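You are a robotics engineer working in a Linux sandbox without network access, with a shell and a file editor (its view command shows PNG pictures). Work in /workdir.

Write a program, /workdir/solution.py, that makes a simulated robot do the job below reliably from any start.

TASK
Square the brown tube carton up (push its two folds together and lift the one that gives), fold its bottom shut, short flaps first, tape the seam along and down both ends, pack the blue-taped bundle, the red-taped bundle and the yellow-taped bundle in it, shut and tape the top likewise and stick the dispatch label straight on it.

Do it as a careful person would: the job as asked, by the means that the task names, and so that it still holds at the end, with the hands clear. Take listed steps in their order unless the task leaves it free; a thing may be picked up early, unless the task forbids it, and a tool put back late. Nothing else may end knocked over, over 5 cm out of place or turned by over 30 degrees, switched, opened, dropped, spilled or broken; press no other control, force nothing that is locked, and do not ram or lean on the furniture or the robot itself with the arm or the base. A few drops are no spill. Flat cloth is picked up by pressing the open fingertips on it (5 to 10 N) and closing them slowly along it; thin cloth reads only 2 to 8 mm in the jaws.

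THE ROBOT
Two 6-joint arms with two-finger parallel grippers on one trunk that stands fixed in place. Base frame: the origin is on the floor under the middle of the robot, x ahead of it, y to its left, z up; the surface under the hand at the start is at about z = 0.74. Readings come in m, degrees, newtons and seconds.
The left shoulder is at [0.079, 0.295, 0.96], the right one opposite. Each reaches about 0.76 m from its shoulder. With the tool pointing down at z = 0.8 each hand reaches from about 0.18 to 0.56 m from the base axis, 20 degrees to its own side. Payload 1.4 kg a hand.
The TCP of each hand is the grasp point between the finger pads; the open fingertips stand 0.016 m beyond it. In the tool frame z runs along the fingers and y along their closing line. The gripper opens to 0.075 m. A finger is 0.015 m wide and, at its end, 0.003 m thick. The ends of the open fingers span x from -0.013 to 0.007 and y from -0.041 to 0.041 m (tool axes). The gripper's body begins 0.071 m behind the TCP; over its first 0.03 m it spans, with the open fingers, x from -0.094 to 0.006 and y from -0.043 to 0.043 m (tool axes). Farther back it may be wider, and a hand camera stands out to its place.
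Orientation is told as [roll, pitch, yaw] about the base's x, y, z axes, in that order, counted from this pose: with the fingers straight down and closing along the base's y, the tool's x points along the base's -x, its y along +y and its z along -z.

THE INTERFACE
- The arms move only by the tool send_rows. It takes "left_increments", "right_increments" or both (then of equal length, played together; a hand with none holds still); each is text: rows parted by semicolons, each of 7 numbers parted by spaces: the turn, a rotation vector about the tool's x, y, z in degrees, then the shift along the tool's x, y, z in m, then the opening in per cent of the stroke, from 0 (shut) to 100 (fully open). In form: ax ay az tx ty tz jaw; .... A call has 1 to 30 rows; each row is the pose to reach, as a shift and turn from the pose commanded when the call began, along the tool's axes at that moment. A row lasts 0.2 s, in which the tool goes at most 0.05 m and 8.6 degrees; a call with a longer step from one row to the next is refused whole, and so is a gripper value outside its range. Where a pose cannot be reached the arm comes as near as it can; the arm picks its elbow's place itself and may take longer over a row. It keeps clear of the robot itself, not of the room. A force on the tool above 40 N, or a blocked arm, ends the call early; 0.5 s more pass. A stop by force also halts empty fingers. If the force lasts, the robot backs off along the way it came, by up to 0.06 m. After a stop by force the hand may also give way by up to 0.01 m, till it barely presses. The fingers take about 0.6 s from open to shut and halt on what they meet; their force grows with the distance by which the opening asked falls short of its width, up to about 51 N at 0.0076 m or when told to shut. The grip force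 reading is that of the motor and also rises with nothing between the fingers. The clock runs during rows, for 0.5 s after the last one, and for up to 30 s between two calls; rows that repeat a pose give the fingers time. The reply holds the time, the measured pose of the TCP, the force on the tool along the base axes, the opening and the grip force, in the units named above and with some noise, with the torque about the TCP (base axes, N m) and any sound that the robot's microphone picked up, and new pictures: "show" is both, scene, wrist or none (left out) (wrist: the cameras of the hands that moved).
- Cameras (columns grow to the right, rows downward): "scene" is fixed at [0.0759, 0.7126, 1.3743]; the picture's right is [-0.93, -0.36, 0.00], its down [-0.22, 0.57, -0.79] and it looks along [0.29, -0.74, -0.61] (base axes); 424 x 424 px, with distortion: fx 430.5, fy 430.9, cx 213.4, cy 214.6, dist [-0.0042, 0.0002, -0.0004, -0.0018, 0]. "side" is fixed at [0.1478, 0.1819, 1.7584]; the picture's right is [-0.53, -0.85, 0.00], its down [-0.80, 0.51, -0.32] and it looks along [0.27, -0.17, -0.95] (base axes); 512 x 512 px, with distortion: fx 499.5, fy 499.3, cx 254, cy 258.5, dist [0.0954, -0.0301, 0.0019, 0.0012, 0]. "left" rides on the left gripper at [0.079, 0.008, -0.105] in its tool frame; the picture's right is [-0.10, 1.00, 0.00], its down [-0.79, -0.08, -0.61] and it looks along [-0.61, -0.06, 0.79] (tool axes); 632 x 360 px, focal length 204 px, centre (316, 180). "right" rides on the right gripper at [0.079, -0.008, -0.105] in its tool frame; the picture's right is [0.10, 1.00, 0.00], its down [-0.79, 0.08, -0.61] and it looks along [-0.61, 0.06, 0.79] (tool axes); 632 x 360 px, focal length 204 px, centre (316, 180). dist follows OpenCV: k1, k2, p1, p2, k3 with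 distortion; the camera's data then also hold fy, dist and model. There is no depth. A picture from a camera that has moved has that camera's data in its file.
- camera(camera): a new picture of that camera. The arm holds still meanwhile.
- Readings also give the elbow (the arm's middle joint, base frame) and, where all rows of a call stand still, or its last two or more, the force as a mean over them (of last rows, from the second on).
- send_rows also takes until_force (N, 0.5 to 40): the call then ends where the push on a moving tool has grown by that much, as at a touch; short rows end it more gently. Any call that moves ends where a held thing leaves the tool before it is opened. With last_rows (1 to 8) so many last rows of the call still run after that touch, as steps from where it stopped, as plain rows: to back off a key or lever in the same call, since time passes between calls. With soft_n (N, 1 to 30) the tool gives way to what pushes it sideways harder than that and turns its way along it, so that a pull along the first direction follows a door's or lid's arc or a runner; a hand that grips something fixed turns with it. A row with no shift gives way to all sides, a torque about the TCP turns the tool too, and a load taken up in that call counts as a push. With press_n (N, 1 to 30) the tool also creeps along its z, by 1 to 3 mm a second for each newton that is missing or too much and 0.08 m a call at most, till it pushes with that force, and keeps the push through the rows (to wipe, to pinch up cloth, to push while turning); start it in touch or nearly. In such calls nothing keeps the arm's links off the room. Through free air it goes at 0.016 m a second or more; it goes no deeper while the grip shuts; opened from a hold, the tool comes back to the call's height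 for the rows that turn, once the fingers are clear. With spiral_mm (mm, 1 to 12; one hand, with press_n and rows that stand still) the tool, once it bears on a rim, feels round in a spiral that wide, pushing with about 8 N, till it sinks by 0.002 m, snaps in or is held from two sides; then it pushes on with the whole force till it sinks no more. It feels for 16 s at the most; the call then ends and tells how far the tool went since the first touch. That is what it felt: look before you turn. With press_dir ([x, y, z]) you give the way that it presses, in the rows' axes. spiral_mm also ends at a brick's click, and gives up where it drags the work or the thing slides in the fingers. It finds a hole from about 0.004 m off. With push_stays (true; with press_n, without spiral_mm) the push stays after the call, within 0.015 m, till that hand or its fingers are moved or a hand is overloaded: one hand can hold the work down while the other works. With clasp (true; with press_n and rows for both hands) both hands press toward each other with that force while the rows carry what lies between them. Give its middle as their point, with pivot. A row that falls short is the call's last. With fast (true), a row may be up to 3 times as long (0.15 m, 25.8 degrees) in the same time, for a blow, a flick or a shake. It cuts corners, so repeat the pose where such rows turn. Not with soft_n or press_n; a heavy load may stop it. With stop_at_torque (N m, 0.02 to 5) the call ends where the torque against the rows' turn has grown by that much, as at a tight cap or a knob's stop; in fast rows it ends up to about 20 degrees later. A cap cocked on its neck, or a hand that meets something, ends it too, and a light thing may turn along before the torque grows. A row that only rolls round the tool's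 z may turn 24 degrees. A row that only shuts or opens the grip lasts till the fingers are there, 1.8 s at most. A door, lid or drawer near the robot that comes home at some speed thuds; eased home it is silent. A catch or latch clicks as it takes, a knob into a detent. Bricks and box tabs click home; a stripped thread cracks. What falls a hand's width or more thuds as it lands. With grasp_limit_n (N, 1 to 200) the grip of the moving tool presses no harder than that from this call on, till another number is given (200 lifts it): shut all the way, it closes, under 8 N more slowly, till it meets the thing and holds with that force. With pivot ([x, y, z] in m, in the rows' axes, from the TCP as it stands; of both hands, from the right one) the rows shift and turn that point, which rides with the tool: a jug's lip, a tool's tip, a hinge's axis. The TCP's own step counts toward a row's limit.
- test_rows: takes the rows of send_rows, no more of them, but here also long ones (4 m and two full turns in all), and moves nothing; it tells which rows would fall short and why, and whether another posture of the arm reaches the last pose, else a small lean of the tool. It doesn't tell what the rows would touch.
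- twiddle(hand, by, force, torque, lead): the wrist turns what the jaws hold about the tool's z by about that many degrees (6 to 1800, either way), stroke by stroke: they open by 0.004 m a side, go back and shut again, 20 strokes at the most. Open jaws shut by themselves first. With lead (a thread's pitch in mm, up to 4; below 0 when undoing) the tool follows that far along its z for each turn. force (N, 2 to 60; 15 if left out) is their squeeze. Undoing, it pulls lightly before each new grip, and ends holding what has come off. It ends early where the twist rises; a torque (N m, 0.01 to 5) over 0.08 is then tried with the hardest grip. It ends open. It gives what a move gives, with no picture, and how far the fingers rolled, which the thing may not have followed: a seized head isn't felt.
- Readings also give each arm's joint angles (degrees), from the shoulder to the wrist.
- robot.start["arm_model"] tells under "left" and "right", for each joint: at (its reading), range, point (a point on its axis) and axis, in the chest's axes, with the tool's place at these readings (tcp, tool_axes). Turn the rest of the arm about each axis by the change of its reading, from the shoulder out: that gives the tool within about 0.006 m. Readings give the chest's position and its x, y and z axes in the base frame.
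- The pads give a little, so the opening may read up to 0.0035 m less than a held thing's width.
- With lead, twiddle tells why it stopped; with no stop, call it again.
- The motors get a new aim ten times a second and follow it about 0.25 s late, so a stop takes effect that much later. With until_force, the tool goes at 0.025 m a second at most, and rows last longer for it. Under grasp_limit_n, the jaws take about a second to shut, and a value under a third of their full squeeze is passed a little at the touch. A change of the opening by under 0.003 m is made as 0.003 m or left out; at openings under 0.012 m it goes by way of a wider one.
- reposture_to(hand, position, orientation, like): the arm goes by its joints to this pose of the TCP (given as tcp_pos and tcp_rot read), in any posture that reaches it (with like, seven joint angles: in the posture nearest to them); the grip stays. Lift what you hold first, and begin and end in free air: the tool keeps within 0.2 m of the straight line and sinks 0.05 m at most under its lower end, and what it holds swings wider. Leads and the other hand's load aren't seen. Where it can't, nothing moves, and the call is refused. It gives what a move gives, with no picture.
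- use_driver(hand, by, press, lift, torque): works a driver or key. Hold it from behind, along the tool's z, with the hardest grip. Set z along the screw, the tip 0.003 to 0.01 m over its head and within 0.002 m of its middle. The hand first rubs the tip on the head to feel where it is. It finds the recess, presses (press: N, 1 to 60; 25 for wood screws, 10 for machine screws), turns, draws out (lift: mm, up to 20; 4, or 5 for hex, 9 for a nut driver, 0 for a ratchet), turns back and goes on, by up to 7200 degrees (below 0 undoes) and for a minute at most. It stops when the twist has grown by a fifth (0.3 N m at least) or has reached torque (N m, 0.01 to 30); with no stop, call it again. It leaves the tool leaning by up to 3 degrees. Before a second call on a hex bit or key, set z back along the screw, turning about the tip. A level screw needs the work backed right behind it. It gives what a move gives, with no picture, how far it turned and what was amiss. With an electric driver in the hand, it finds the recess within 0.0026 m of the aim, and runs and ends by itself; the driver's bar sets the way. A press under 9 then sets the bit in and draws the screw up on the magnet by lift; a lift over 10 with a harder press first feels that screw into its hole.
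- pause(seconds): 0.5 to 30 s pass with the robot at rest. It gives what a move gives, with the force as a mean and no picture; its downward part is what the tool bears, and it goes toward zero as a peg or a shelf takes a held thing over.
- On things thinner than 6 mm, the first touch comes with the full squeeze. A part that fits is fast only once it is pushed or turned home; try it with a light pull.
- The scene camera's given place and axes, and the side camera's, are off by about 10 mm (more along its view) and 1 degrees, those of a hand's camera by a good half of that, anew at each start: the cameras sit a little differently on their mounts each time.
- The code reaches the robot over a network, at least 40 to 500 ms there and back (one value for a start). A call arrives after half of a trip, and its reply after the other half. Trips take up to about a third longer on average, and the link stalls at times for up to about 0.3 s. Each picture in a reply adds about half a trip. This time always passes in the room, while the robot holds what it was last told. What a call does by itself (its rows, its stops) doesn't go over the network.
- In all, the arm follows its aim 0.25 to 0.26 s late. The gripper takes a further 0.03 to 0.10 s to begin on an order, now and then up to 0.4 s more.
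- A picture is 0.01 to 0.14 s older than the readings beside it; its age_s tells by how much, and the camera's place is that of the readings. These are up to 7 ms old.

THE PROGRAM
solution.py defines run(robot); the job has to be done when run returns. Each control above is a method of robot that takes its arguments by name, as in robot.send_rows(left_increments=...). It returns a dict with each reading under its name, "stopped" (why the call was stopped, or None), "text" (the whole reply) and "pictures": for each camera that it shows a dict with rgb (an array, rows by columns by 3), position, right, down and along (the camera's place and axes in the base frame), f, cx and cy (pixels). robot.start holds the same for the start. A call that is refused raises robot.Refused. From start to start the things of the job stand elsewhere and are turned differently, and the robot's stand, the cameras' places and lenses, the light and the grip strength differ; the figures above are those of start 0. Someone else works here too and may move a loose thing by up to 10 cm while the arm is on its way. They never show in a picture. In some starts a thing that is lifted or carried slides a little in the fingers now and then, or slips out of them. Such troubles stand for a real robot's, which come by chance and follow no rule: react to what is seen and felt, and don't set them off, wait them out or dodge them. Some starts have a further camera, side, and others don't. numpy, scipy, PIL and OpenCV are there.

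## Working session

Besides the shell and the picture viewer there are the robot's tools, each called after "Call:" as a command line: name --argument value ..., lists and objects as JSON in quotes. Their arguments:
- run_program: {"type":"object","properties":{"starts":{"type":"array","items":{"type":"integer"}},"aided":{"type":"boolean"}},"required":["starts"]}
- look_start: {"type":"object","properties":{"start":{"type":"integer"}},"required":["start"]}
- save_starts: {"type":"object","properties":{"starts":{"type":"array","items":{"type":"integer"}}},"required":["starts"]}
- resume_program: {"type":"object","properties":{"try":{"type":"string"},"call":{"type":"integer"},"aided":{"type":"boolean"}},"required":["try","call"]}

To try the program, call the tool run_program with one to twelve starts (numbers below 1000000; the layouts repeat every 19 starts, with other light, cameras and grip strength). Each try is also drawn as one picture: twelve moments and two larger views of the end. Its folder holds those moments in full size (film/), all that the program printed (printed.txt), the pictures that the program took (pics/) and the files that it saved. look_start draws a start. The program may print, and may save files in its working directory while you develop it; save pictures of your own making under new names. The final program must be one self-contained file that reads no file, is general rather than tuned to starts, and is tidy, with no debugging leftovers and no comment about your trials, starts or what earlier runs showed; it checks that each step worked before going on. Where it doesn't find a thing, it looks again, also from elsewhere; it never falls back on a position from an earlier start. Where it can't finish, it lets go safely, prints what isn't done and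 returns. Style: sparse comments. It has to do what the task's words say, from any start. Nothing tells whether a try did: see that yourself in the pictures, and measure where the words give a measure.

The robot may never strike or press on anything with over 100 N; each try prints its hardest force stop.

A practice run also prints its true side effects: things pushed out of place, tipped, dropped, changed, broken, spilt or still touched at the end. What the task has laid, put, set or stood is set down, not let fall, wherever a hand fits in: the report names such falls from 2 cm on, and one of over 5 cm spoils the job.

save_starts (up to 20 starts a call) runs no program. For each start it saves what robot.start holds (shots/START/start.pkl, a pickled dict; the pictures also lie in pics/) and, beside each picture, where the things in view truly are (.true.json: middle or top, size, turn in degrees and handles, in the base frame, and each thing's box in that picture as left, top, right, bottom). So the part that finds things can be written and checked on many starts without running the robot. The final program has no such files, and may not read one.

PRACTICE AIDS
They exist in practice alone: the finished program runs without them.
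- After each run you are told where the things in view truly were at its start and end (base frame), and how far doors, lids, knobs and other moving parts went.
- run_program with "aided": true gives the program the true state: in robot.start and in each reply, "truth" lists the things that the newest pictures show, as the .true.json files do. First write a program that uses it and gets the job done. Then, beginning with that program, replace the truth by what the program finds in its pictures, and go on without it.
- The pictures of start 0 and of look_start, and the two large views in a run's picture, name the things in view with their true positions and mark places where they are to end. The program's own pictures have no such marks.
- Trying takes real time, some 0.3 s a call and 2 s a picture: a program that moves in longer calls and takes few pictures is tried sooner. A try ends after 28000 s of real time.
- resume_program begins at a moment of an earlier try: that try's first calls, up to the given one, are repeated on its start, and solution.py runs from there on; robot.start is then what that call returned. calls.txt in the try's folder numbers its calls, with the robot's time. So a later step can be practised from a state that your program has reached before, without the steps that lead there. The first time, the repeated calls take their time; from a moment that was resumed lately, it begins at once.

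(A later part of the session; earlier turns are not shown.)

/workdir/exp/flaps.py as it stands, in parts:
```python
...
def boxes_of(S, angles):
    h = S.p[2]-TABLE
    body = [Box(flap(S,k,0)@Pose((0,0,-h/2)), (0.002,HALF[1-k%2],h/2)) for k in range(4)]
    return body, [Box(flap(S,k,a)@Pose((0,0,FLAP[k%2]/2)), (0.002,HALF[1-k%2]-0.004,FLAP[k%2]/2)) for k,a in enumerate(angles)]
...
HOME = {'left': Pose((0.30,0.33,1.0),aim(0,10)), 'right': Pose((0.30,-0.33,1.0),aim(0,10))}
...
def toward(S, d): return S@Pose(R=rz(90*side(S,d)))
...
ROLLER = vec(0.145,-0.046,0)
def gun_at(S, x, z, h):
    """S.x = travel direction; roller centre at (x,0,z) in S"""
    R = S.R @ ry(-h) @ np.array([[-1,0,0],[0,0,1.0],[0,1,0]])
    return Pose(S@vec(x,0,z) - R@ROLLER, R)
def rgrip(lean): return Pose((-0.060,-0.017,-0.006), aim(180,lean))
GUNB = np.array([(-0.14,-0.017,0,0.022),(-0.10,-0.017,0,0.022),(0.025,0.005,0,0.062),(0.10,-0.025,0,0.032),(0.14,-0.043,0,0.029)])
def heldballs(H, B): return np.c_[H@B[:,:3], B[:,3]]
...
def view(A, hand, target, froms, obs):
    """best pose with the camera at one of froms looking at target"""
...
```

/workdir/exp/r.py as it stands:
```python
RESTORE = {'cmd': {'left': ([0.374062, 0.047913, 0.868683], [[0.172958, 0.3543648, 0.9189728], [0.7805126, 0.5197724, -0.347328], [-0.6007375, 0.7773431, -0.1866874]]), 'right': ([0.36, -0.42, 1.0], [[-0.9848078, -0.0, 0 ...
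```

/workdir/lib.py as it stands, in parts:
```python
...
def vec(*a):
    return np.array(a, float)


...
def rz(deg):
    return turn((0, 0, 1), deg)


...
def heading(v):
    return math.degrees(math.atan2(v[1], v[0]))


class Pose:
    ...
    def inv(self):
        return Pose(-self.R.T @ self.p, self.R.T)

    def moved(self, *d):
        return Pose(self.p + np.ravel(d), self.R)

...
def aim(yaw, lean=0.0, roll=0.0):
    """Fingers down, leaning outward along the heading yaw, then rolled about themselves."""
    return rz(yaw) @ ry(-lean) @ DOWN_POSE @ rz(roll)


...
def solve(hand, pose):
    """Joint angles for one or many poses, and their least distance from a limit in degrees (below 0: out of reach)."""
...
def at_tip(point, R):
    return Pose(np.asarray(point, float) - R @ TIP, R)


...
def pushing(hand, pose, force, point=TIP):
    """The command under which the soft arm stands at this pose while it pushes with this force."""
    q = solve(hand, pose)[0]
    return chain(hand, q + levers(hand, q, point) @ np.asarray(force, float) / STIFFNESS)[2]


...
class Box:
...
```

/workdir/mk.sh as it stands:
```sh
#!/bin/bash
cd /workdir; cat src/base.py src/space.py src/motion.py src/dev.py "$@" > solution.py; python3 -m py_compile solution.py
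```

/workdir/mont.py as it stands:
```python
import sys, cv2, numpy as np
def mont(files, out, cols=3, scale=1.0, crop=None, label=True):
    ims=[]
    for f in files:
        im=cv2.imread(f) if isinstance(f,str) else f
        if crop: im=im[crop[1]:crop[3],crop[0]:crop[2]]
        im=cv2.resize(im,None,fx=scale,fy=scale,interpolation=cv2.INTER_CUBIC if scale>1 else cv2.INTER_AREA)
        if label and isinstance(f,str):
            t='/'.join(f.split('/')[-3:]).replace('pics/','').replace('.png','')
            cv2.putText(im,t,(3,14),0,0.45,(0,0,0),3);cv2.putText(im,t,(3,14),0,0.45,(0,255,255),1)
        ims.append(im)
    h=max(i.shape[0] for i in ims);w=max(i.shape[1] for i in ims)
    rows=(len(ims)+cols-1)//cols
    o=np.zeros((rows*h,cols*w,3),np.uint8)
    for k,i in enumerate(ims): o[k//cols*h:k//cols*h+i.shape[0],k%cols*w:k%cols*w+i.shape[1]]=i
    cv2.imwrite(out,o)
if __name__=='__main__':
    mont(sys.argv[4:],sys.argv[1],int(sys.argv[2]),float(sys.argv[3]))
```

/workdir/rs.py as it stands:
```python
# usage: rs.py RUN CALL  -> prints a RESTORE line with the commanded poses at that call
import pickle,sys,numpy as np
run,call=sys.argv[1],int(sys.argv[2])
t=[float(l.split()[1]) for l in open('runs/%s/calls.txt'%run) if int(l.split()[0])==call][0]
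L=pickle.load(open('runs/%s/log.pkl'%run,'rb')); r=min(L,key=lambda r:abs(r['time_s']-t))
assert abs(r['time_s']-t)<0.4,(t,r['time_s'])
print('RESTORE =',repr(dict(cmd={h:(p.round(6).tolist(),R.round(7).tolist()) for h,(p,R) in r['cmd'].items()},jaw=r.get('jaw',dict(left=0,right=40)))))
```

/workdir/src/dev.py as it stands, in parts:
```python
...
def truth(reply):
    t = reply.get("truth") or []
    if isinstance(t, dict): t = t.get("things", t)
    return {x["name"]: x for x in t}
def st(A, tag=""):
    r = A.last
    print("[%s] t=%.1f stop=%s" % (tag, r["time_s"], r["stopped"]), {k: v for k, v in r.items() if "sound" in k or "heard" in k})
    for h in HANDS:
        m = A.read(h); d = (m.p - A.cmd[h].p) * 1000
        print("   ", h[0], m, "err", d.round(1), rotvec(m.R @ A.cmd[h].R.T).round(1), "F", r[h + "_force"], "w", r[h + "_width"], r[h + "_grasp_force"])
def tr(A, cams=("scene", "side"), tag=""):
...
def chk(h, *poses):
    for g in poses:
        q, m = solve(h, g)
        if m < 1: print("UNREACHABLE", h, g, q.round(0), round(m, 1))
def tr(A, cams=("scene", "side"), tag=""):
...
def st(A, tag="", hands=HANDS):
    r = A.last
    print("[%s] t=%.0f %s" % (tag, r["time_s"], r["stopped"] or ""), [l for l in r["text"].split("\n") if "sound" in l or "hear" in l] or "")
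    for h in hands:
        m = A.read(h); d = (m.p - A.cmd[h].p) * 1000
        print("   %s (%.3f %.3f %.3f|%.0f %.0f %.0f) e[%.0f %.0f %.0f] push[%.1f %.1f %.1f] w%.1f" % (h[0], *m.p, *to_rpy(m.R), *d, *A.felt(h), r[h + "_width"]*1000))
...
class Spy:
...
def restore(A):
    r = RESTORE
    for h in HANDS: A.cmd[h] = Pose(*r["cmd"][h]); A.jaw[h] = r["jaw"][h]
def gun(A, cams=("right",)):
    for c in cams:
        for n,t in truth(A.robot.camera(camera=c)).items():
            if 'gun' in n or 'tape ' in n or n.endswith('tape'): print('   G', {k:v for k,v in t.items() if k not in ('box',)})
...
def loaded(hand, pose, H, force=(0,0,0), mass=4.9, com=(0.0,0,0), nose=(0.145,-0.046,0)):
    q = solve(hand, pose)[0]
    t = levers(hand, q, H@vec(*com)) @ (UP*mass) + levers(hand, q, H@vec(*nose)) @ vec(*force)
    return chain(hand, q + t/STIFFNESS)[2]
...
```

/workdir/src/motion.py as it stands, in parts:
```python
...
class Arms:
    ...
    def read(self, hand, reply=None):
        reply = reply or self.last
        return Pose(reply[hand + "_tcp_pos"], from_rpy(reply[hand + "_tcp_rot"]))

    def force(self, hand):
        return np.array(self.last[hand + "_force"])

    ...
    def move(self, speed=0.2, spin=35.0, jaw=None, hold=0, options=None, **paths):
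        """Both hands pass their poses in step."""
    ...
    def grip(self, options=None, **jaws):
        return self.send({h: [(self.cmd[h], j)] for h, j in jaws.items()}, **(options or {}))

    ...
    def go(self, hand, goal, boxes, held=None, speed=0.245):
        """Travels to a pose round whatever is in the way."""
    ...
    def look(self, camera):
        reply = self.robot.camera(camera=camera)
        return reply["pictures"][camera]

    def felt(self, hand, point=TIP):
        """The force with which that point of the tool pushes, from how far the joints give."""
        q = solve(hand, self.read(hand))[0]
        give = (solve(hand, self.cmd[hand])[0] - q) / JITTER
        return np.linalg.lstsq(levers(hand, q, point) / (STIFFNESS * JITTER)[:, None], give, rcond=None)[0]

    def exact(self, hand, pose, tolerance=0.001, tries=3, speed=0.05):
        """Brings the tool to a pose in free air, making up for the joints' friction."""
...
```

Call:
resume_program --try "080_start5" --call 398 --aided true

```text
start 5: the program ran to its end; ended at 769 s after 57 calls; force stops 0; side effects: tube carton back top is still touched; tube carton front top is still touched; tc gun is still touched; picture: runs/081_start5/film.png
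truly, at the start (base frame, m): brown tube carton middle [0.46, -0.09, 0.742], turned -90.0 degrees; blue-taped bundle middle [0.435, 0.068, 0.758], turned 86.0 degrees; brown tube carton inside top [0.415, -0.09, 0.823], turned -90.0 degrees; red-taped bundle middle [0.426, 0.141, 0.758], turned -94.0 degrees; yellow-taped bundle middle [0.574, 0.281, 0.758], turned -51.0 degrees; dispatch label middle [0.685, -0.3, 0.815], turned -90.0 degrees; brown tube carton front bottom flap middle [0.369, -0.09, 0.742], turned to 0.0 degrees (shut 90.0, open 0.0); brown tube carton left bottom flap middle [0.373, -0.05, 0.748], turned to 0.0 degrees (shut 90.0, open 0.0); brown tube carton back bottom flap middle [0.369, -0.25, 0.751], turned to 0.0 degrees (shut 90.0, open 0.0); brown tube carton left wall middle [0.46, -0.05, 0.748], turned to 2.0 degrees (shut 90.0, open 0.0); brown tube carton back wall middle [0.46, -0.25, 0.751], turned to 178.0 degrees (shut 90.0, open 0.0); brown tube carton front top flap middle [0.551, -0.09, 0.742], turned to 0.0 degrees (shut 90.0, open 0.0); brown tube carton left top flap middle [0.547, -0.05, 0.748], turned to 0.0 degrees (shut 90.0, open 0.0); brown tube carton back top flap middle [0.551, -0.25, 0.751], turned to 0.0 degrees (shut 90.0, open 0.0); leaflet middle [0.0, 0.799, 0.873], turned 0.0 degrees
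truly, at the end (base frame, m): brown tube carton middle [0.388, -0.1, 0.792], turned 148.0 degrees; dispatch label middle [0.685, -0.3, 0.815], turned -90.0 degrees; brown tube carton right top flap middle [0.364, 0.01, 0.839], turned to 90.0 degrees (shut 90.0, open 0.0); brown tube carton right wall middle [0.33, 0.033, 0.792], turned to 91.6 degrees (shut 90.0, open 0.0); blue tape gun middle [0.447, -0.045, 1.007], turned -29.0 degrees; brown tube carton front top flap middle [0.41, -0.066, 0.843], turned to 90.3 degrees (shut 90.0, open 0.0); brown tube carton back top flap middle [0.457, 0.001, 0.843], turned to 90.3 degrees (shut 90.0, open 0.0); brown tube carton back wall middle [0.479, 0.036, 0.792], turned to 88.4 degrees (shut 90.0, open 0.0); brown tube carton left top flap middle [0.503, -0.075, 0.839], turned to 90.0 degrees (shut 90.0, open 0.0); brown tube carton left wall middle [0.537, -0.097, 0.792], turned to 91.6 degrees (shut 90.0, open 0.0)
truly, parts that move: brown tube carton front bottom flap turns from 90 (shut) to 0 (open) degrees: 0 at the start, 0 to 90 on the way, 90 at the end; brown tube carton left bottom flap turns from 90 (shut) to 0 (open) degrees: 0 at the start, 0 to 89.7 on the way, 89.7 at the end; brown tube carton back bottom flap turns from 90 (shut) to 0 (open) degrees: 0 at the start, 0 to 90 on the way, 90 at the end; brown tube carton left wall turns from 90 (shut) to 0 (open) degrees: 2 at the start, 2 to 91.9 on the way, 91.6 at the end; brown tube carton back wall turns from 90 (shut) to 0 (open) degrees: 178 at the start, 88.1 to 178 on the way, 88.4 at the end; brown tube carton front top flap turns from 90 (shut) to 0 (open) degrees: 0 at the start, -0.1 to 90.3 on the way, 90.3 at the end; brown tube carton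 left top flap turns from 90 (shut) to 0 (open) degrees: 0 at the start, 0 to 90 on the way, 90 at the end; brown tube carton back top flap turns from 90 (shut) to 0 (open) degrees: 0 at the start, -1.4 to 90.3 on the way, 90.3 at the end
=92
   T  ([0.388, -0.1, 0.792], 148.0, 90) [0.431, -0.031, 0.748] kb=90 kt=90 kw=88 fb=90 ft=90 lt=90 lw=92 rb=90 rt=90 rw=92
   T  ([0.388, -0.1, 0.792], 148.0, 90) [0.431, -0.031, 0.748] kb=90 kt=50 kw=88 ft=53 lb=90 lt=88 lw=92 rb=90 rt=89 rw=92
(0.4310 -0.0310 0.8455 | 180.0 -0.0 -32.0)
(0.4420 -0.4020 0.7690 | 180.0 -0.0 -104.0)
[gun] t=730  
   r (0.443 -0.463 0.762|-0 -0 -104) e[-2 3 -3] push[-0.0 -0.4 1.4] w21.8
55 [ 23.  17. 140. -67.  35. -35.] 21.0 27.0
60 [ 20.  17. 136. -63.  38. -30.] 25.0 27.0
65 [ 17.  18. 132. -60.  41. -25.] 28.0 27.0
70 [ 15.  19. 128. -58.  43. -20.] 30.0 27.0
75 [ 12.  21. 124. -55.  46. -15.] 33.0 27.0
80 [ 10.  24. 120. -53.  48. -10.] 35.0 27.0
[ready] t=743  
   r (0.566 -0.107 1.053|-92 -75 150) e[-3 1 -44] push[0.6 0.1 4.4] w21.8
   G {'name': 'blue tape gun', 'centre': [0.585, -0.13, 0.998], 'size': [0.307, 0.125, 0.058], 'yaw': -24.0, 'tilt': 92, 'foot_top_z': [0.833, 1.163], 'handles': [[0.55, -0.111, 1.085]]}
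   G {'name': 'blue tape gun', 'centre': [0.585, -0.13, 0.998], 'size': [0.307, 0.125, 0.058], 'yaw': -24.0, 'tilt': 92, 'foot_top_z': [0.833, 1.163], 'handles': [[0.55, -0.111, 1.085]]}
   T  ([0.388, -0.1, 0.792], 148.0, 90) [0.431, -0.031, 0.748] kb=90 kt=73 kw=88 ft=75 lb=90 lt=89 lw=92 rt=89 rw=92
[strad] t=755  
   l (0.336 0.032 0.850|1 -41 -33) e[57 -56 63] push[3.5 -2.2 -21.1] w26.4
   r (0.566 -0.108 1.052|-92 -75 150) e[-3 1 -45] push[0.4 0.1 4.4] w21.8
   T  ([0.388, -0.1, 0.792], 148.0, 90) [0.431, -0.031, 0.748] kb=90 kt=90 kw=88 ft=90 lb=90 lt=90 lw=92 rb=90 rt=90 rw=92
   <49 send_rows> heard: rip
touch roller [-0.1447 -0.0013 -0.0492] [ 7.9 -2.6 -6. ] gap 95.0
   E {'name': 'brown tube carton', 'centre': [0.388, -0.1, 0.792], 'yaw': 148.0, 'tilt': 90}
   E {'name': 'blue tape gun', 'centre': [0.553, -0.114, 0.949], 'yaw': -26.0, 'tilt': 92}
    right bottom flap=90 back bottom flap=90
   <52 send_rows> heard: rip, rip
up roller [-0.1368 -0.0072  0.0048] [ 5.3 -2.4 -1.6] gap 128.0
   E {'name': 'brown tube carton', 'centre': [0.388, -0.1, 0.792], 'yaw': 148.0, 'tilt': 90}
   E {'name': 'blue tape gun', 'centre': [0.537, -0.092, 1.006], 'yaw': -15.0, 'tilt': 93}
    right bottom flap=90
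   <55 send_rows> heard: rip, rip
top roller [-0.0303  0.0016  0.0089] [ 2.8  0.5 -0.2] gap 116.0
   E {'name': 'brown tube carton', 'centre': [0.388, -0.1, 0.792], 'yaw': 148.0, 'tilt': 90}
   E {'name': 'blue tape gun', 'centre': [0.447, -0.045, 1.007], 'yaw': -29.0, 'tilt': 91}
    right bottom flap=90
```

```bash
cd /workdir; C=$(grep send_rows runs/081_start5/calls.txt | tail -1 | cut -d' ' -f1); echo $C; python3 rs.py 081_start5 $C > exp/r.py; cat > exp/x.py <<'E'
def top(A, d):
    T = tr(A,('scene','side')); c = T['brown tube carton inside']
    return toward(Pose((*c['top'][:2],0.8455), rz(c['yaw'])), d), T
def run(robot):
    robot = Spy(robot); A = Arms(robot); restore(A)
    S = Pose((0.431,-0.031,0.8455), rz(148)); u = S.R[:,0]; n = -S.R[:,1]
    N = rgrip(0); H = N.inv(); body, fl = boxes_of(S,[90]*4); obs=body+fl
    def at(x,z,h,fx=0,fz=0):
        g = gun_at(S,x,z,h)@N; chk('right',g); return loaded('right', g, H, S.R@vec(fx,0,fz))
    def rep(tag):
        print(tag, 'roller', S.inv()@(A.read('right')@(H@ROLLER)), A.force('right'), S.R.T@A.felt('right',H@ROLLER))
    def strad(z, f=0): return pushing('left', at_tip(S@vec(0.085,0,z), aim(heading(-u),45)), (0,0,-f))
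    A.move(left=[strad(0.005,10),strad(0.01),strad(0.05)], speed=0.1); rep('let go')
    def aside(z, f=0): return pushing('left', at_tip(S@vec(0.02,-0.066,z), aim(heading(-n)+30,50)), (0,0,-f))
    A.move(left=aside(0.05), jaw=dict(left=0), speed=0.15); A.move(left=[aside(0.005),aside(0.003,16)], speed=0.08)
    A.move(right=[at(0.04,0.013,55,0,-5),at(0.11,0.013,35,0,-5)], speed=0.04); rep('end')
    for x,z,fx,fz in ((0.118,0.015,0,-4),(0.124,0.013,0,-3),(0.128,0.008,0,-2),(0.128,0.0,0,-1),(0.126,-0.006,-2,0),(0.124,-0.012,-5,0),(0.124,-0.025,-6,0),(0.124,-0.04,-6,0),(0.124,-0.055,-6,0)):
        A.move(right=at(x,z,30,fx,fz), speed=0.02); rep('%.3f %.3f'%(x,z))
    for h in (38,44,50,56):
        A.move(right=at(0.124,-0.055,h,-5), speed=0.03, spin=15); print(h)
    A.move(right=at(0.17,-0.05,56), speed=0.05)
    A.move(left=[aside(0.005),aside(0.05)], speed=0.1); A.go('left', HOME['left'], obs)
    g = Pose((0.46,-0.45,0.769), rz(78))@N
    A.go('right', loaded('right',g.moved(0,0,0.08),H), obs, held=heldballs(H,GUNB), speed=0.15); A.move(right=[loaded('right',g.moved(0,0,0.01),H),g], speed=0.06); A.grip(right=70); A.move(right=g.moved(0,0,0.09)); gun(A)
    S,T = top(A, vec(-1,0,0))
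    A.go('left', view(A,'left',S@vec(0.12,0,-0.03),[S@vec(0.12+d,y,z) for d in (0.08,0.12) for y in (0,-0.05) for z in (0.08,0.12)],obs), obs); A.look('left')
    fd = [Box(Pose((0.72,-0.3,0.78)),(0.08,0.07,0.045))]
    A.go('right', view(A,'right',(0.66,-0.3,0.81),[vec(x,y,z) for x in (0.50,0.53) for y in (-0.3,-0.33) for z in (0.87,0.9)],obs+fd), obs+fd); r=robot.camera(camera='right')
    for n,t in truth(r).items():
        if 'label' in n or 'feeder' in n: print(t)
E
./mk.sh exp/r.py exp/flaps.py exp/turn.py exp/x.py
```

```text
453
```

Call:
resume_program --try "081_start5" --call 453 --aided true

```text
start 5: the program crashed; ended at 835 s after 30 calls; force stops 0; side effects: none; picture: runs/082_start5/film.png
truly, at the start (base frame, m): brown tube carton middle [0.46, -0.09, 0.742], turned -90.0 degrees; blue-taped bundle middle [0.435, 0.068, 0.758], turned 86.0 degrees; brown tube carton inside top [0.415, -0.09, 0.823], turned -90.0 degrees; red-taped bundle middle [0.426, 0.141, 0.758], turned -94.0 degrees; yellow-taped bundle middle [0.574, 0.281, 0.758], turned -51.0 degrees; dispatch label middle [0.685, -0.3, 0.815], turned -90.0 degrees; brown tube carton front bottom flap middle [0.369, -0.09, 0.742], turned to 0.0 degrees (shut 90.0, open 0.0); brown tube carton left bottom flap middle [0.373, -0.05, 0.748], turned to 0.0 degrees (shut 90.0, open 0.0); brown tube carton back bottom flap middle [0.369, -0.25, 0.751], turned to 0.0 degrees (shut 90.0, open 0.0); brown tube carton left wall middle [0.46, -0.05, 0.748], turned to 2.0 degrees (shut 90.0, open 0.0); brown tube carton back wall middle [0.46, -0.25, 0.751], turned to 178.0 degrees (shut 90.0, open 0.0); brown tube carton front top flap middle [0.551, -0.09,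 0.742], turned to 0.0 degrees (shut 90.0, open 0.0); brown tube carton left top flap middle [0.547, -0.05, 0.748], turned to 0.0 degrees (shut 90.0, open 0.0); brown tube carton back top flap middle [0.551, -0.25, 0.751], turned to 0.0 degrees (shut 90.0, open 0.0); leaflet middle [0.0, 0.799, 0.873], turned 0.0 degrees
truly, at the end (base frame, m): brown tube carton middle [0.388, -0.101, 0.792], turned 148.0 degrees; dispatch label middle [0.685, -0.3, 0.815], turned -90.0 degrees; blue tape gun middle [0.463, -0.454, 0.769], turned 76.0 degrees; label feeder middle [0.711, -0.3, 0.777], turned -90.0 degrees; brown tube carton right top flap middle [0.364, 0.01, 0.839], turned to 89.9 degrees (shut 90.0, open 0.0); brown tube carton right wall middle [0.33, 0.032, 0.792], turned to 91.6 degrees (shut 90.0, open 0.0); brown tube carton back top flap middle [0.457, 0.001, 0.843], turned to 90.1 degrees (shut 90.0, open 0.0); brown tube carton back wall middle [0.479, 0.036, 0.792], turned to 88.4 degrees (shut 90.0, open 0.0); brown tube carton right bottom flap middle [0.364, 0.01, 0.745], turned to 89.7 degrees (shut 90.0, open 0.0); brown tube carton left wall middle [0.537, -0.097, 0.792], turned to 91.6 degrees (shut 90.0, open 0.0); brown tube carton front top flap middle [0.41, -0.066, 0.843], turned to 90.2 degrees (shut 90.0, open 0.0); brown tube carton left top flap middle [0.503, -0.075, 0.839], turned to 89.9 degrees (shut 90.0, open 0.0)
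truly, parts that move: brown tube carton front bottom flap turns from 90 (shut) to 0 (open) degrees: 0 at the start, 0 to 0 on the way, 0 at the end; brown tube carton left bottom flap turns from 90 (shut) to 0 (open) degrees: 0 at the start, 0 to 89.8 on the way, 89.7 at the end; brown tube carton back bottom flap turns from 90 (shut) to 0 (open) degrees: 0 at the start, 0 to 0 on the way, 0 at the end; brown tube carton left wall turns from 90 (shut) to 0 (open) degrees: 2 at the start, 2 to 91.9 on the way, 91.6 at the end; brown tube carton back wall turns from 90 (shut) to 0 (open) degrees: 178 at the start, 88.1 to 178 on the way, 88.4 at the end; brown tube carton front top flap turns from 90 (shut) to 0 (open) degrees: 0 at the start, -0.1 to 90.3 on the way, 90.2 at the end; brown tube carton left top flap turns from 90 (shut) to 0 (open) degrees: 0 at the start, 0 to 90 on the way, 89.9 at the end; brown tube carton back top flap turns from 90 (shut) to 0 (open) degrees: 0 at the start, 0 to 90.3 on the way, 90.1 at the end
let go roller [-0.0297  0.0016  0.0092] [ 1.1 -0.2 -0.1] [0.0256 0.1723 0.2103]
   <4 send_rows> heard: rip, rip, rip, rip
end roller [ 0.1089 -0.0007  0.0157] [ 1.2 -1.4 -0.2] [3.4328 2.7215 1.1381]
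0.118 0.015 roller [ 0.1264  0.0077 -0.0113] [ 1.3 -3.6 -1.6] [2.2161 1.7181 4.8244]
0.124 0.013 roller [ 0.1307  0.0055 -0.008 ] [-0.7 -1.3 -1.9] [2.5442 1.871  5.2617]
0.128 0.008 roller [ 0.1342  0.0037 -0.0049] [ 1.2 -1.6 -5.1] [1.8444 0.8998 4.7456]
0.128 0.000 roller [ 0.133  -0.0011 -0.0048] [-0.2 -0.3 -0.7] [2.3043 1.6987 5.1114]
0.126 -0.006 roller [ 0.1228  0.002  -0.0017] [-1.9 -1.3 -1.6] [0.7119 0.8091 4.5502]
   <11 send_rows> heard: rip
0.124 -0.012 roller [ 0.1215 -0.0001 -0.0046] [-4.3  2.8 -2.5] [-3.1542  0.2666  3.4013]
   <12 send_rows> heard: rip
0.124 -0.025 roller [ 0.1209 -0.0017 -0.0173] [-4.8  2.4 -1.9] [-4.0779  0.8044  3.166 ]
0.124 -0.040 roller [ 0.1213 -0.0013 -0.031 ] [-3.9  3.  -2.3] [-3.5786  0.9686  3.7241]
UNREACHABLE right (0.1908 0.1262 0.9181 | -90.0 -30.0 148.0) [ 88.  33. 145. -88. -30. -60.] 0.2
   <14 send_rows> heard: rip, snap, rip
0.124 -0.055 roller [ 0.1216 -0.0001 -0.0454] [-4.2  2.  -2.9] [-2.1417  1.5923  5.3697]
38
44
   <17 send_rows> heard: snap
50
56
   G {'name': 'blue tape gun', 'centre': [0.463, -0.454, 0.769], 'size': [0.307, 0.125, 0.058], 'yaw': 76.0, 'tilt': 0, 'foot_top_z': [0.74, 0.798], 'handles': [[0.457, -0.549, 0.769]]}
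   T  ([0.388, -0.101, 0.792], 148.0, 90) None kt=90 kw=88 ft=90 lt=90 lw=92 rb=90 rt=90 rw=92
Traceback (most recent call last):
  File "solution.py", line 618, in run
    S,T = top(A, vec(-1,0,0))
          ~~~^^^^^^^^^^^^^^^^
  File "solution.py", line 595, in top
    T = tr(A,('scene','side')); c = T['brown tube carton inside']
                                    ~^^^^^^^^^^^^^^^^^^^^^^^^^^^^
KeyError: 'brown tube carton inside'
```

```bash
cd /workdir; C=$(grep send_rows runs/082_start5/calls.txt | tail -1 | cut -d' ' -f1); echo $C; python3 rs.py 082_start5 $C > exp/r.py; cat > exp/x.py <<'E'
def run(robot):
    robot = Spy(robot); A = Arms(robot); restore(A)
    S = Pose((0.431,-0.031,0.8455), rz(148)); u = S.R[:,0]; n = -S.R[:,1]
    body, fl = boxes_of(S,[90]*4); obs=body+fl
    A.go('left', view(A,'left',S@vec(0.12,0,-0.03),[S@vec(0.12+d,y,z) for d in (0.04,0.08) for y in (0,-0.05) for z in (0.08,0.12)],obs), obs); A.look('left')
    fd = [Box(Pose((0.72,-0.3,0.78)),(0.08,0.07,0.045))]
    for tgt, fr in (((0.66,-0.3,0.81),[vec(x,y,z) for x in (0.50,0.53) for y in (-0.3,-0.33) for z in (0.87,0.9)]),
                    ((0.66,-0.3,0.81),[vec(x,y,z) for x in (0.55,0.58) for y in (-0.42,-0.45) for z in (0.83,0.86)]),
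                    (S@vec(-0.12,0,-0.03),[S@vec(-0.12-d,y,z) for d in (0.04,0.07) for y in (0,0.05,0.1) for z in (0.06,0.1)])):
        A.go('right', view(A,'right',tgt,fr,obs+fd), obs+fd); r=robot.camera(camera='right')
        for n,t in truth(r).items():
            if 'label' in n or 'feeder' in n: print(t)
E
./mk.sh exp/r.py exp/flaps.py exp/turn.py exp/x.py
```

```text
480
```

Call:
resume_program --try "082_start5" --call 480 --aided true

```text
start 5: the program ran to its end; ended at 852 s after 8 calls; force stops 0; side effects: none; picture: runs/083_start5/film.png
truly, at the start (base frame, m): brown tube carton middle [0.46, -0.09, 0.742], turned -90.0 degrees; blue-taped bundle middle [0.435, 0.068, 0.758], turned 86.0 degrees; brown tube carton inside top [0.415, -0.09, 0.823], turned -90.0 degrees; red-taped bundle middle [0.426, 0.141, 0.758], turned -94.0 degrees; yellow-taped bundle middle [0.574, 0.281, 0.758], turned -51.0 degrees; dispatch label middle [0.685, -0.3, 0.815], turned -90.0 degrees; brown tube carton front bottom flap middle [0.369, -0.09, 0.742], turned to 0.0 degrees (shut 90.0, open 0.0); brown tube carton left bottom flap middle [0.373, -0.05, 0.748], turned to 0.0 degrees (shut 90.0, open 0.0); brown tube carton back bottom flap middle [0.369, -0.25, 0.751], turned to 0.0 degrees (shut 90.0, open 0.0); brown tube carton left wall middle [0.46, -0.05, 0.748], turned to 2.0 degrees (shut 90.0, open 0.0); brown tube carton back wall middle [0.46, -0.25, 0.751], turned to 178.0 degrees (shut 90.0, open 0.0); brown tube carton front top flap middle [0.551, -0.09, 0.742], turned to 0.0 degrees (shut 90.0, open 0.0); brown tube carton left top flap middle [0.547, -0.05, 0.748], turned to 0.0 degrees (shut 90.0, open 0.0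); brown tube carton back top flap middle [0.551, -0.25, 0.751], turned to 0.0 degrees (shut 90.0, open 0.0); leaflet middle [0.0, 0.799, 0.873], turned 0.0 degrees
truly, at the end (base frame, m): brown tube carton middle [0.388, -0.101, 0.792], turned 148.0 degrees; blue-taped bundle middle [0.408, -0.076, 0.765], turned 57.0 degrees; dispatch label middle [0.685, -0.3, 0.815], turned -90.0 degrees; brown tube carton left top flap middle [0.503, -0.075, 0.839], turned to 89.9 degrees (shut 90.0, open 0.0); brown tube carton right wall middle [0.33, 0.032, 0.792], turned to 91.6 degrees (shut 90.0, open 0.0); brown tube carton right top flap middle [0.364, 0.01, 0.839], turned to 89.9 degrees (shut 90.0, open 0.0); brown tube carton front top flap middle [0.41, -0.066, 0.843], turned to 90.2 degrees (shut 90.0, open 0.0); brown tube carton left wall middle [0.537, -0.097, 0.792], turned to 91.6 degrees (shut 90.0, open 0.0); brown tube carton back top flap middle [0.457, 0.001, 0.843], turned to 90.1 degrees (shut 90.0, open 0.0); brown tube carton back wall middle [0.479, 0.036, 0.792], turned to 88.4 degrees (shut 90.0, open 0.0); brown tube carton back bottom flap middle [0.457, 0.001, 0.742], turned to 90.0 degrees (shut 90.0, open 0.0); label feeder middle [0.711, -0.3, 0.777], turned -90.0 degrees; leaflet middle [0.824, 0.01, 0.873], turned -90.0 degrees; blue tape gun middle [0.463, -0.454, 0.769], turned 76.0 degrees
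truly, parts that move: brown tube carton front bottom flap turns from 90 (shut) to 0 (open) degrees: 0 at the start, 0 to 90 on the way, 90 at the end; brown tube carton left bottom flap turns from 90 (shut) to 0 (open) degrees: 0 at the start, 0 to 0 on the way, 0 at the end; brown tube carton back bottom flap turns from 90 (shut) to 0 (open) degrees: 0 at the start, 0 to 90 on the way, 90 at the end; brown tube carton left wall turns from 90 (shut) to 0 (open) degrees: 2 at the start, 2 to 91.6 on the way, 91.6 at the end; brown tube carton back wall turns from 90 (shut) to 0 (open) degrees: 178 at the start, 88.4 to 178 on the way, 88.4 at the end; brown tube carton front top flap turns from 90 (shut) to 0 (open) degrees: 0 at the start, 0 to 90.3 on the way, 90.2 at the end; brown tube carton left top flap turns from 90 (shut) to 0 (open) degrees: 0 at the start, 0 to 90 on the way, 89.9 at the end; brown tube carton back top flap turns from 90 (shut) to 0 (open) degrees: 0 at the start, 0 to 90.3 on the way, 90.1 at the end
{'name': 'dispatch label', 'centre': [0.685, -0.3, 0.815], 'size': [0.076, 0.114, 0.0], 'yaw': -90.0, 'tilt': 0, 'foot_top_z': [0.814, 0.816]}
{'name': 'label feeder', 'centre': [0.711, -0.3, 0.777], 'size': [0.12, 0.118, 0.075], 'yaw': -90.0, 'tilt': 0, 'foot_top_z': [0.74, 0.815]}
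{'name': 'dispatch label', 'centre': [0.685, -0.3, 0.815], 'size': [0.076, 0.114, 0.0], 'yaw': -90.0, 'tilt': 0, 'foot_top_z': [0.814, 0.816]}
{'name': 'label feeder', 'centre': [0.711, -0.3, 0.777], 'size': [0.12, 0.118, 0.075], 'yaw': -90.0, 'tilt': 0, 'foot_top_z': [0.74, 0.815]}
{'name': 'dispatch label', 'centre': [0.685, -0.3, 0.815], 'size': [0.076, 0.114, 0.0], 'yaw': -90.0, 'tilt': 0, 'foot_top_z': [0.814, 0.816]}
{'name': 'label feeder', 'centre': [0.711, -0.3, 0.777], 'size': [0.12, 0.118, 0.075], 'yaw': -90.0, 'tilt': 0, 'foot_top_z': [0.74, 0.815]}
```

```bash
cd /workdir; ls runs/083_start5/pics/*.png | tail -4; python3 mont.py v/m.png 2 1.3 $(ls runs/083_start5/pics/*.png | tail -4)
```

```text
runs/083_start5/pics/566_left.png
runs/083_start5/pics/568_right.png
runs/083_start5/pics/570_right.png
runs/083_start5/pics/573_right.png
```

View /workdir/v/m.png

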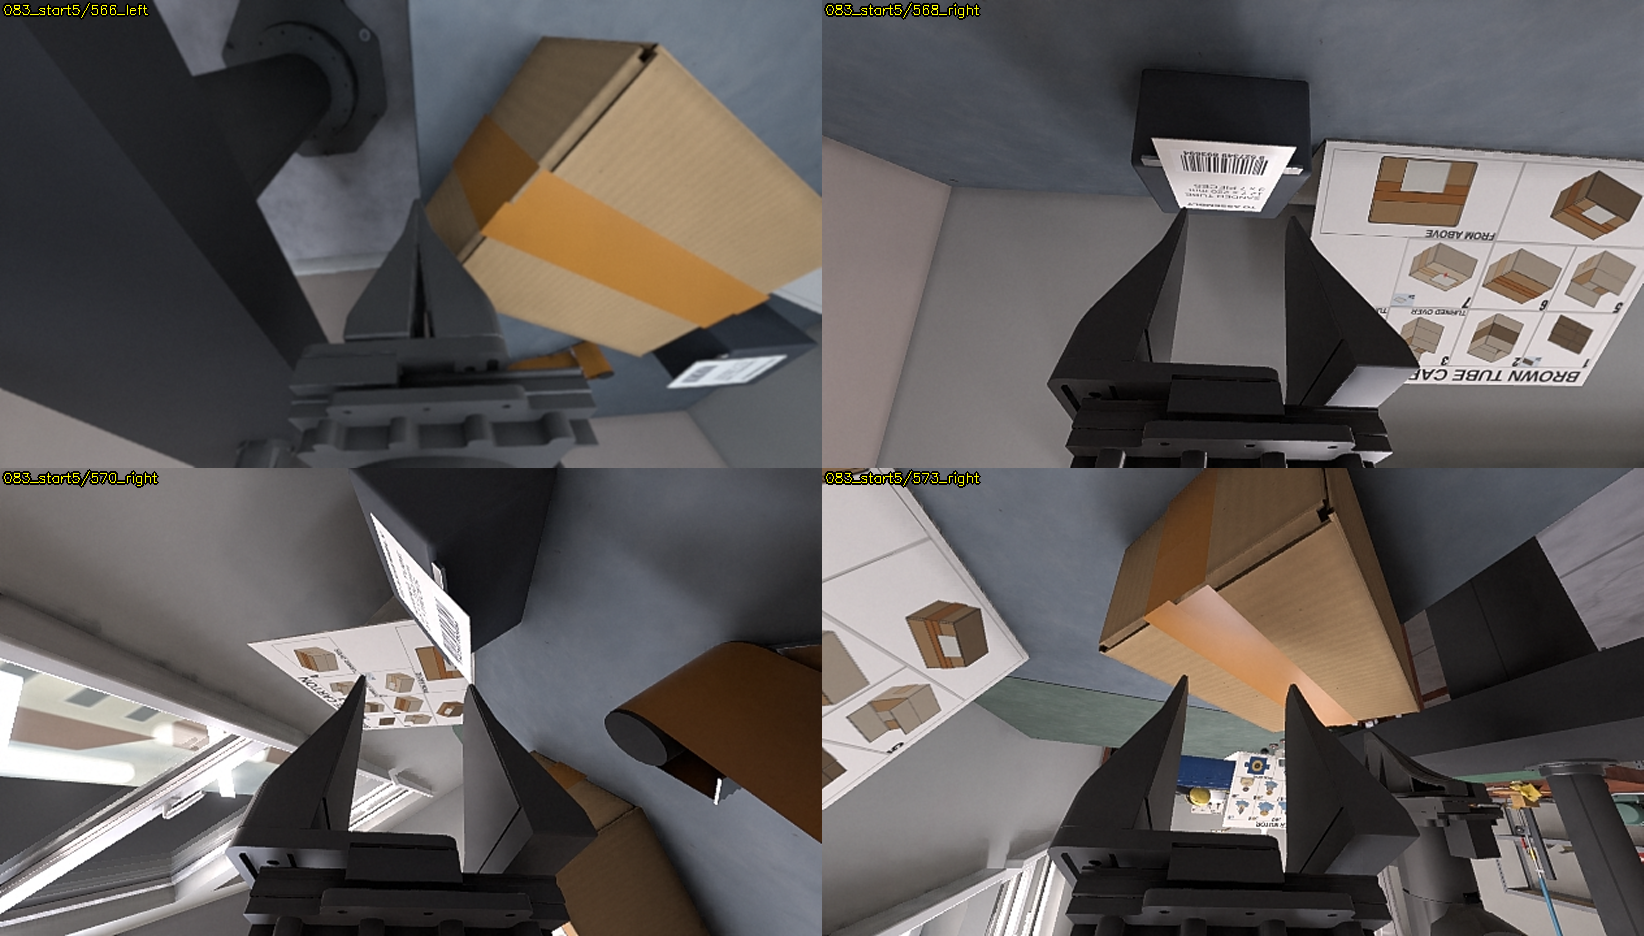

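```bash
cd /workdir; ls runs/083_start5/film | tail -5; python3 -c "
from PIL import Image
im=Image.open('runs/083_start5/film.png'); print(im.size)
w,h=im.size
im.crop((0,int(h*0.55),w,h)).save('v/m.png')
im=Image.open('runs/083_start5/pics/568_right.png').crop((370,90,632,310)).rotate(180).resize((1048,880),Image.LANCZOS); im.save('v/n.png')"
```

```text
07_851s.png
08_851s.png
09_851s.png
10_852s.png
11_852s.png
(1280, 1000)
```

View /workdir/v/m.png

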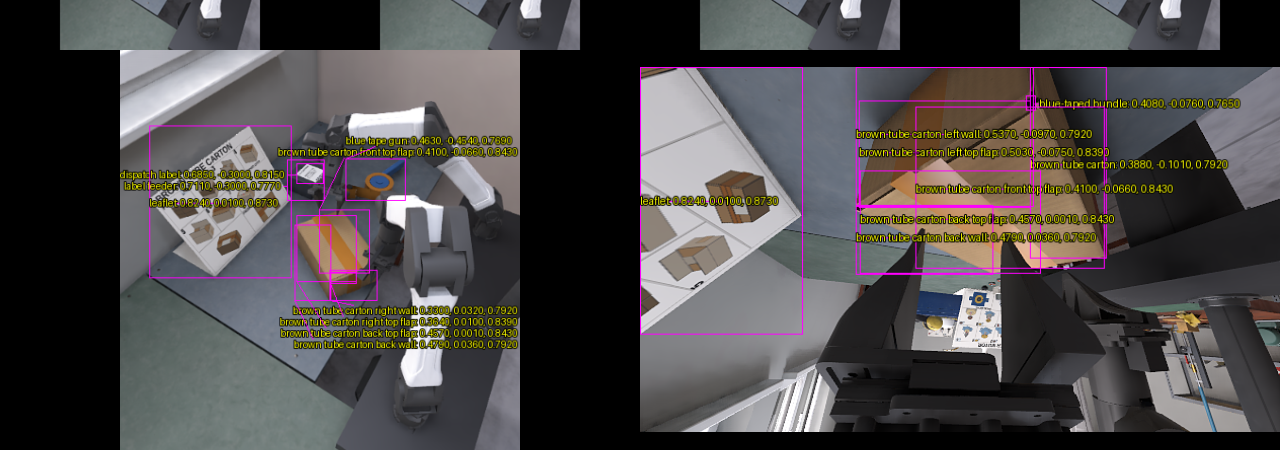

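View /workdir/v/n.png

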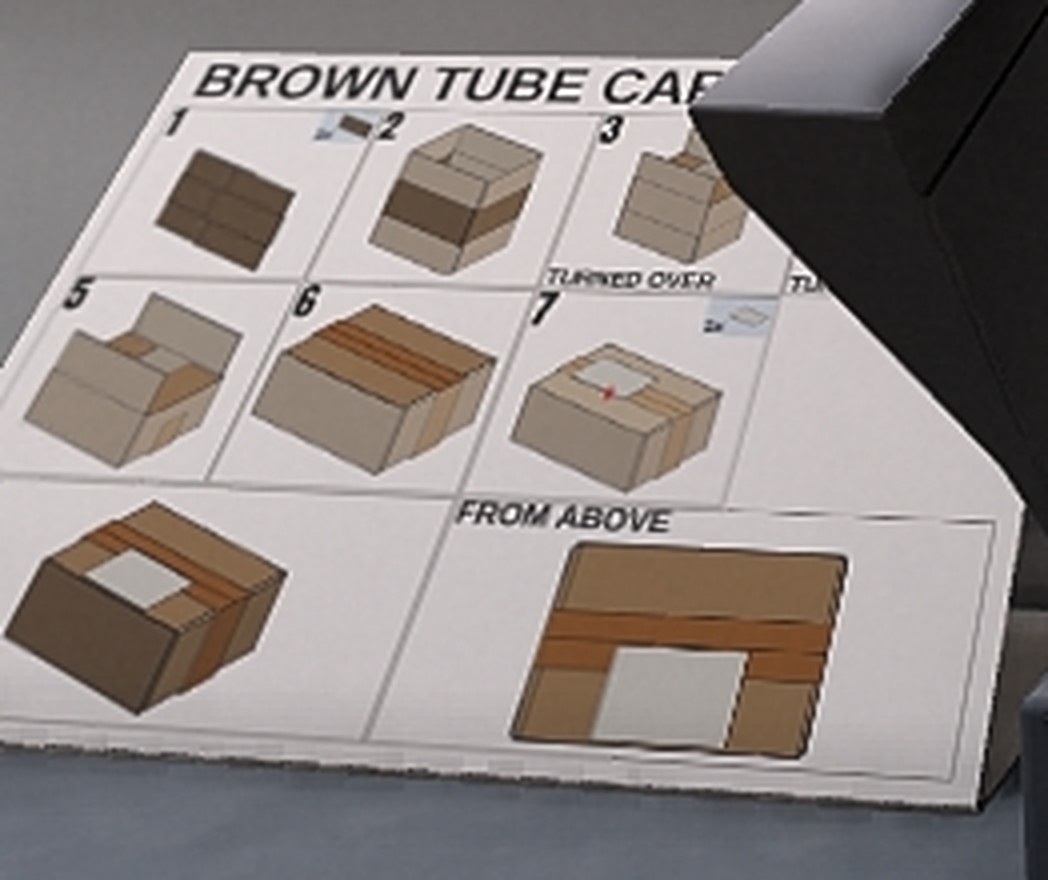

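```bash
cd /workdir; C=$(grep send_rows runs/083_start5/calls.txt | tail -1 | cut -d' ' -f1); echo $C; python3 rs.py 083_start5 $C > exp/r.py; cat > exp/x.py <<'E'
def lab(A, cams):
    T = {}
    for c in cams: T.update(truth(A.robot.camera(camera=c)))
    t = T.get('dispatch label'); print('   L', t and {k:v for k,v in t.items() if k not in ('name','box')}); return t
def run(robot):
    robot = Spy(robot); A = Arms(robot); restore(A)
    S = Pose((0.431,-0.031,0.8455), rz(148)); u = S.R[:,0]; n = -S.R[:,1]
    body, fl = boxes_of(S,[90]*4); obs=body+fl
    fd = [Box(Pose((0.711,-0.3,0.777)),(0.06,0.06,0.038)), Box(Pose((0.463,-0.454,0.769),rz(76)),(0.155,0.063,0.03))]
    for roll in (90,-90):
        for lean in (70,80,90):
            g = at_tip((0.628+0.013,-0.3,0.815), aim(0,lean,roll))
            e = [at_tip(S@vec(0.044,0.04,0.005), aim(-32,l,roll)) for l in (45,60)]
            print(roll, lean, solve('right',g)[1].round(), [solve('right',x)[1].round() for x in e])
    g = at_tip((0.628+0.013,-0.3,0.815), aim(0,80,90))
    A.grip(right=35); A.go('right', g@Pose((0,0,-0.05)), obs+fd); lab(A,('right',))
    A.exact('right', g); lab(A,('right',)); A.grip(right=0); st(A,'pinch',['right']); lab(A,('right',))
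    A.go('left', view(A,'left',(0.6,-0.3,0.82),[vec(x,y,z) for x in (0.52,0.56) for y in (-0.12,-0.05) for z in (0.9,0.95)],obs+fd), obs+fd)
    for d in ((-0.01,0,0.01),(-0.03,0,0.03),(-0.06,0,0.06),(-0.1,0,0.1)):
        A.move(right=g.moved(*d), speed=0.04); st(A,'pull',['right']); lab(A,('right','left'))
E
./mk.sh exp/r.py exp/flaps.py exp/turn.py exp/x.py
```

```text
487
```

Call:
resume_program --try "083_start5" --call 487 --aided true

```text
start 5: the program ran to its end; ended at 881 s after 23 calls; force stops 0; side effects: tc label is still touched; picture: runs/084_start5/film.png
truly, at the start (base frame, m): brown tube carton middle [0.46, -0.09, 0.742], turned -90.0 degrees; blue-taped bundle middle [0.435, 0.068, 0.758], turned 86.0 degrees; brown tube carton inside top [0.415, -0.09, 0.823], turned -90.0 degrees; red-taped bundle middle [0.426, 0.141, 0.758], turned -94.0 degrees; yellow-taped bundle middle [0.574, 0.281, 0.758], turned -51.0 degrees; dispatch label middle [0.685, -0.3, 0.815], turned -90.0 degrees; brown tube carton front bottom flap middle [0.369, -0.09, 0.742], turned to 0.0 degrees (shut 90.0, open 0.0); brown tube carton left bottom flap middle [0.373, -0.05, 0.748], turned to 0.0 degrees (shut 90.0, open 0.0); brown tube carton back bottom flap middle [0.369, -0.25, 0.751], turned to 0.0 degrees (shut 90.0, open 0.0); brown tube carton left wall middle [0.46, -0.05, 0.748], turned to 2.0 degrees (shut 90.0, open 0.0); brown tube carton back wall middle [0.46, -0.25, 0.751], turned to 178.0 degrees (shut 90.0, open 0.0); brown tube carton front top flap middle [0.551, -0.09, 0.742], turned to 0.0 degrees (shut 90.0, open 0.0); brown tube carton left top flap middle [0.547, -0.05, 0.748], turned to 0.0 degrees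 (shut 90.0, open 0.0); brown tube carton back top flap middle [0.551, -0.25, 0.751], turned to 0.0 degrees (shut 90.0, open 0.0); leaflet middle [0.0, 0.799, 0.873], turned 0.0 degrees
truly, at the end (base frame, m): brown tube carton middle [0.388, -0.101, 0.792], turned 148.0 degrees; dispatch label middle [0.581, -0.298, 0.898], turned -90.0 degrees; brown tube carton left top flap middle [0.503, -0.075, 0.839], turned to 89.9 degrees (shut 90.0, open 0.0); brown tube carton left wall middle [0.537, -0.097, 0.792], turned to 91.6 degrees (shut 90.0, open 0.0); brown tube carton front top flap middle [0.41, -0.066, 0.843], turned to 90.2 degrees (shut 90.0, open 0.0); blue tape gun middle [0.463, -0.454, 0.769], turned 76.0 degrees; brown tube carton back top flap middle [0.457, 0.001, 0.843], turned to 90.1 degrees (shut 90.0, open 0.0); label feeder middle [0.711, -0.3, 0.777], turned -90.0 degrees; brown tube carton back wall middle [0.479, 0.036, 0.792], turned to 88.4 degrees (shut 90.0, open 0.0); brown tube carton right top flap middle [0.364, 0.01, 0.839], turned to 89.9 degrees (shut 90.0, open 0.0); brown tube carton right wall middle [0.33, 0.032, 0.792], turned to 91.6 degrees (shut 90.0, open 0.0); leaflet middle [0.824, 0.01, 0.873], turned -90.0 degrees
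truly, parts that move: brown tube carton front bottom flap turns from 90 (shut) to 0 (open) degrees: 0 at the start, 0 to 0 on the way, 0 at the end; brown tube carton left bottom flap turns from 90 (shut) to 0 (open) degrees: 0 at the start, 0 to 0 on the way, 0 at the end; brown tube carton back bottom flap turns from 90 (shut) to 0 (open) degrees: 0 at the start, 0 to 0 on the way, 0 at the end; brown tube carton left wall turns from 90 (shut) to 0 (open) degrees: 2 at the start, 2 to 91.6 on the way, 91.6 at the end; brown tube carton back wall turns from 90 (shut) to 0 (open) degrees: 178 at the start, 88.4 to 178 on the way, 88.4 at the end; brown tube carton front top flap turns from 90 (shut) to 0 (open) degrees: 0 at the start, 0 to 90.2 on the way, 90.2 at the end; brown tube carton left top flap turns from 90 (shut) to 0 (open) degrees: 0 at the start, 0 to 89.9 on the way, 89.9 at the end; brown tube carton back top flap turns from 90 (shut) to 0 (open) degrees: 0 at the start, 0 to 90.1 on the way, 90.1 at the end
90 70 30.0 [np.float64(-62.0), np.float64(-52.0)]
90 80 14.0 [np.float64(-62.0), np.float64(-52.0)]
90 90 -1.0 [np.float64(-62.0), np.float64(-52.0)]
-90 70 30.0 [np.float64(36.0), np.float64(28.0)]
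-90 80 14.0 [np.float64(36.0), np.float64(28.0)]
-90 90 -1.0 [np.float64(36.0), np.float64(28.0)]
   L {'centre': [0.685, -0.3, 0.815], 'size': [0.076, 0.114, 0.0], 'yaw': -90.0, 'tilt': 0, 'foot_top_z': [0.814, 0.816]}
   L {'centre': [0.685, -0.3, 0.815], 'size': [0.076, 0.114, 0.0], 'yaw': -90.0, 'tilt': 0, 'foot_top_z': [0.814, 0.816]}
[pinch] t=867  
   r (0.625 -0.297 0.819|80 -1 -90) e[1 1 3] push[-0.2 0.1 -0.3] w0.0
   L {'centre': [0.685, -0.3, 0.818], 'size': [0.076, 0.114, 0.0], 'yaw': -90.0, 'tilt': 0, 'foot_top_z': [0.815, 0.822]}
[pull] t=873  
   r (0.614 -0.296 0.821|80 -0 -90) e[-1 2 -6] push[-1.4 -0.1 0.3] w0.0
   L {'centre': [0.674, -0.299, 0.82], 'size': [0.076, 0.114, 0.0], 'yaw': -90.0, 'tilt': 2, 'foot_top_z': [0.815, 0.824]}
[pull] t=875  
   r (0.596 -0.296 0.844|80 -0 -90) e[0 2 -4] push[-2.4 -0.3 0.7] w0.0
   L {'centre': [0.653, -0.297, 0.831], 'size': [0.076, 0.114, 0.0], 'yaw': -90.0, 'tilt': 18, 'foot_top_z': [0.815, 0.847]}
[pull] t=878  
   r (0.565 -0.296 0.874|80 -0 -90) e[0 2 -4] push[-2.0 -0.3 0.4] w0.0
   L {'centre': [0.62, -0.297, 0.855], 'size': [0.076, 0.114, 0.0], 'yaw': -90.0, 'tilt': 26, 'foot_top_z': [0.833, 0.877]}
[pull] t=880  
   r (0.526 -0.297 0.916|80 -0 -90) e[0 1 -2] push[-1.1 0.0 -0.3] w0.0
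   L {'centre': [0.581, -0.298, 0.898], 'size': [0.076, 0.114, 0.0], 'yaw': -90.0, 'tilt': 26, 'foot_top_z': [0.876, 0.92]}
```

```bash
cd /workdir; python3 mont.py v/m.png 3 0.85 $(ls runs/084_start5/pics/*.png | tail -11 | sed -n '2,3p;6,7p;10,11p')
```

```text
(no output)
```

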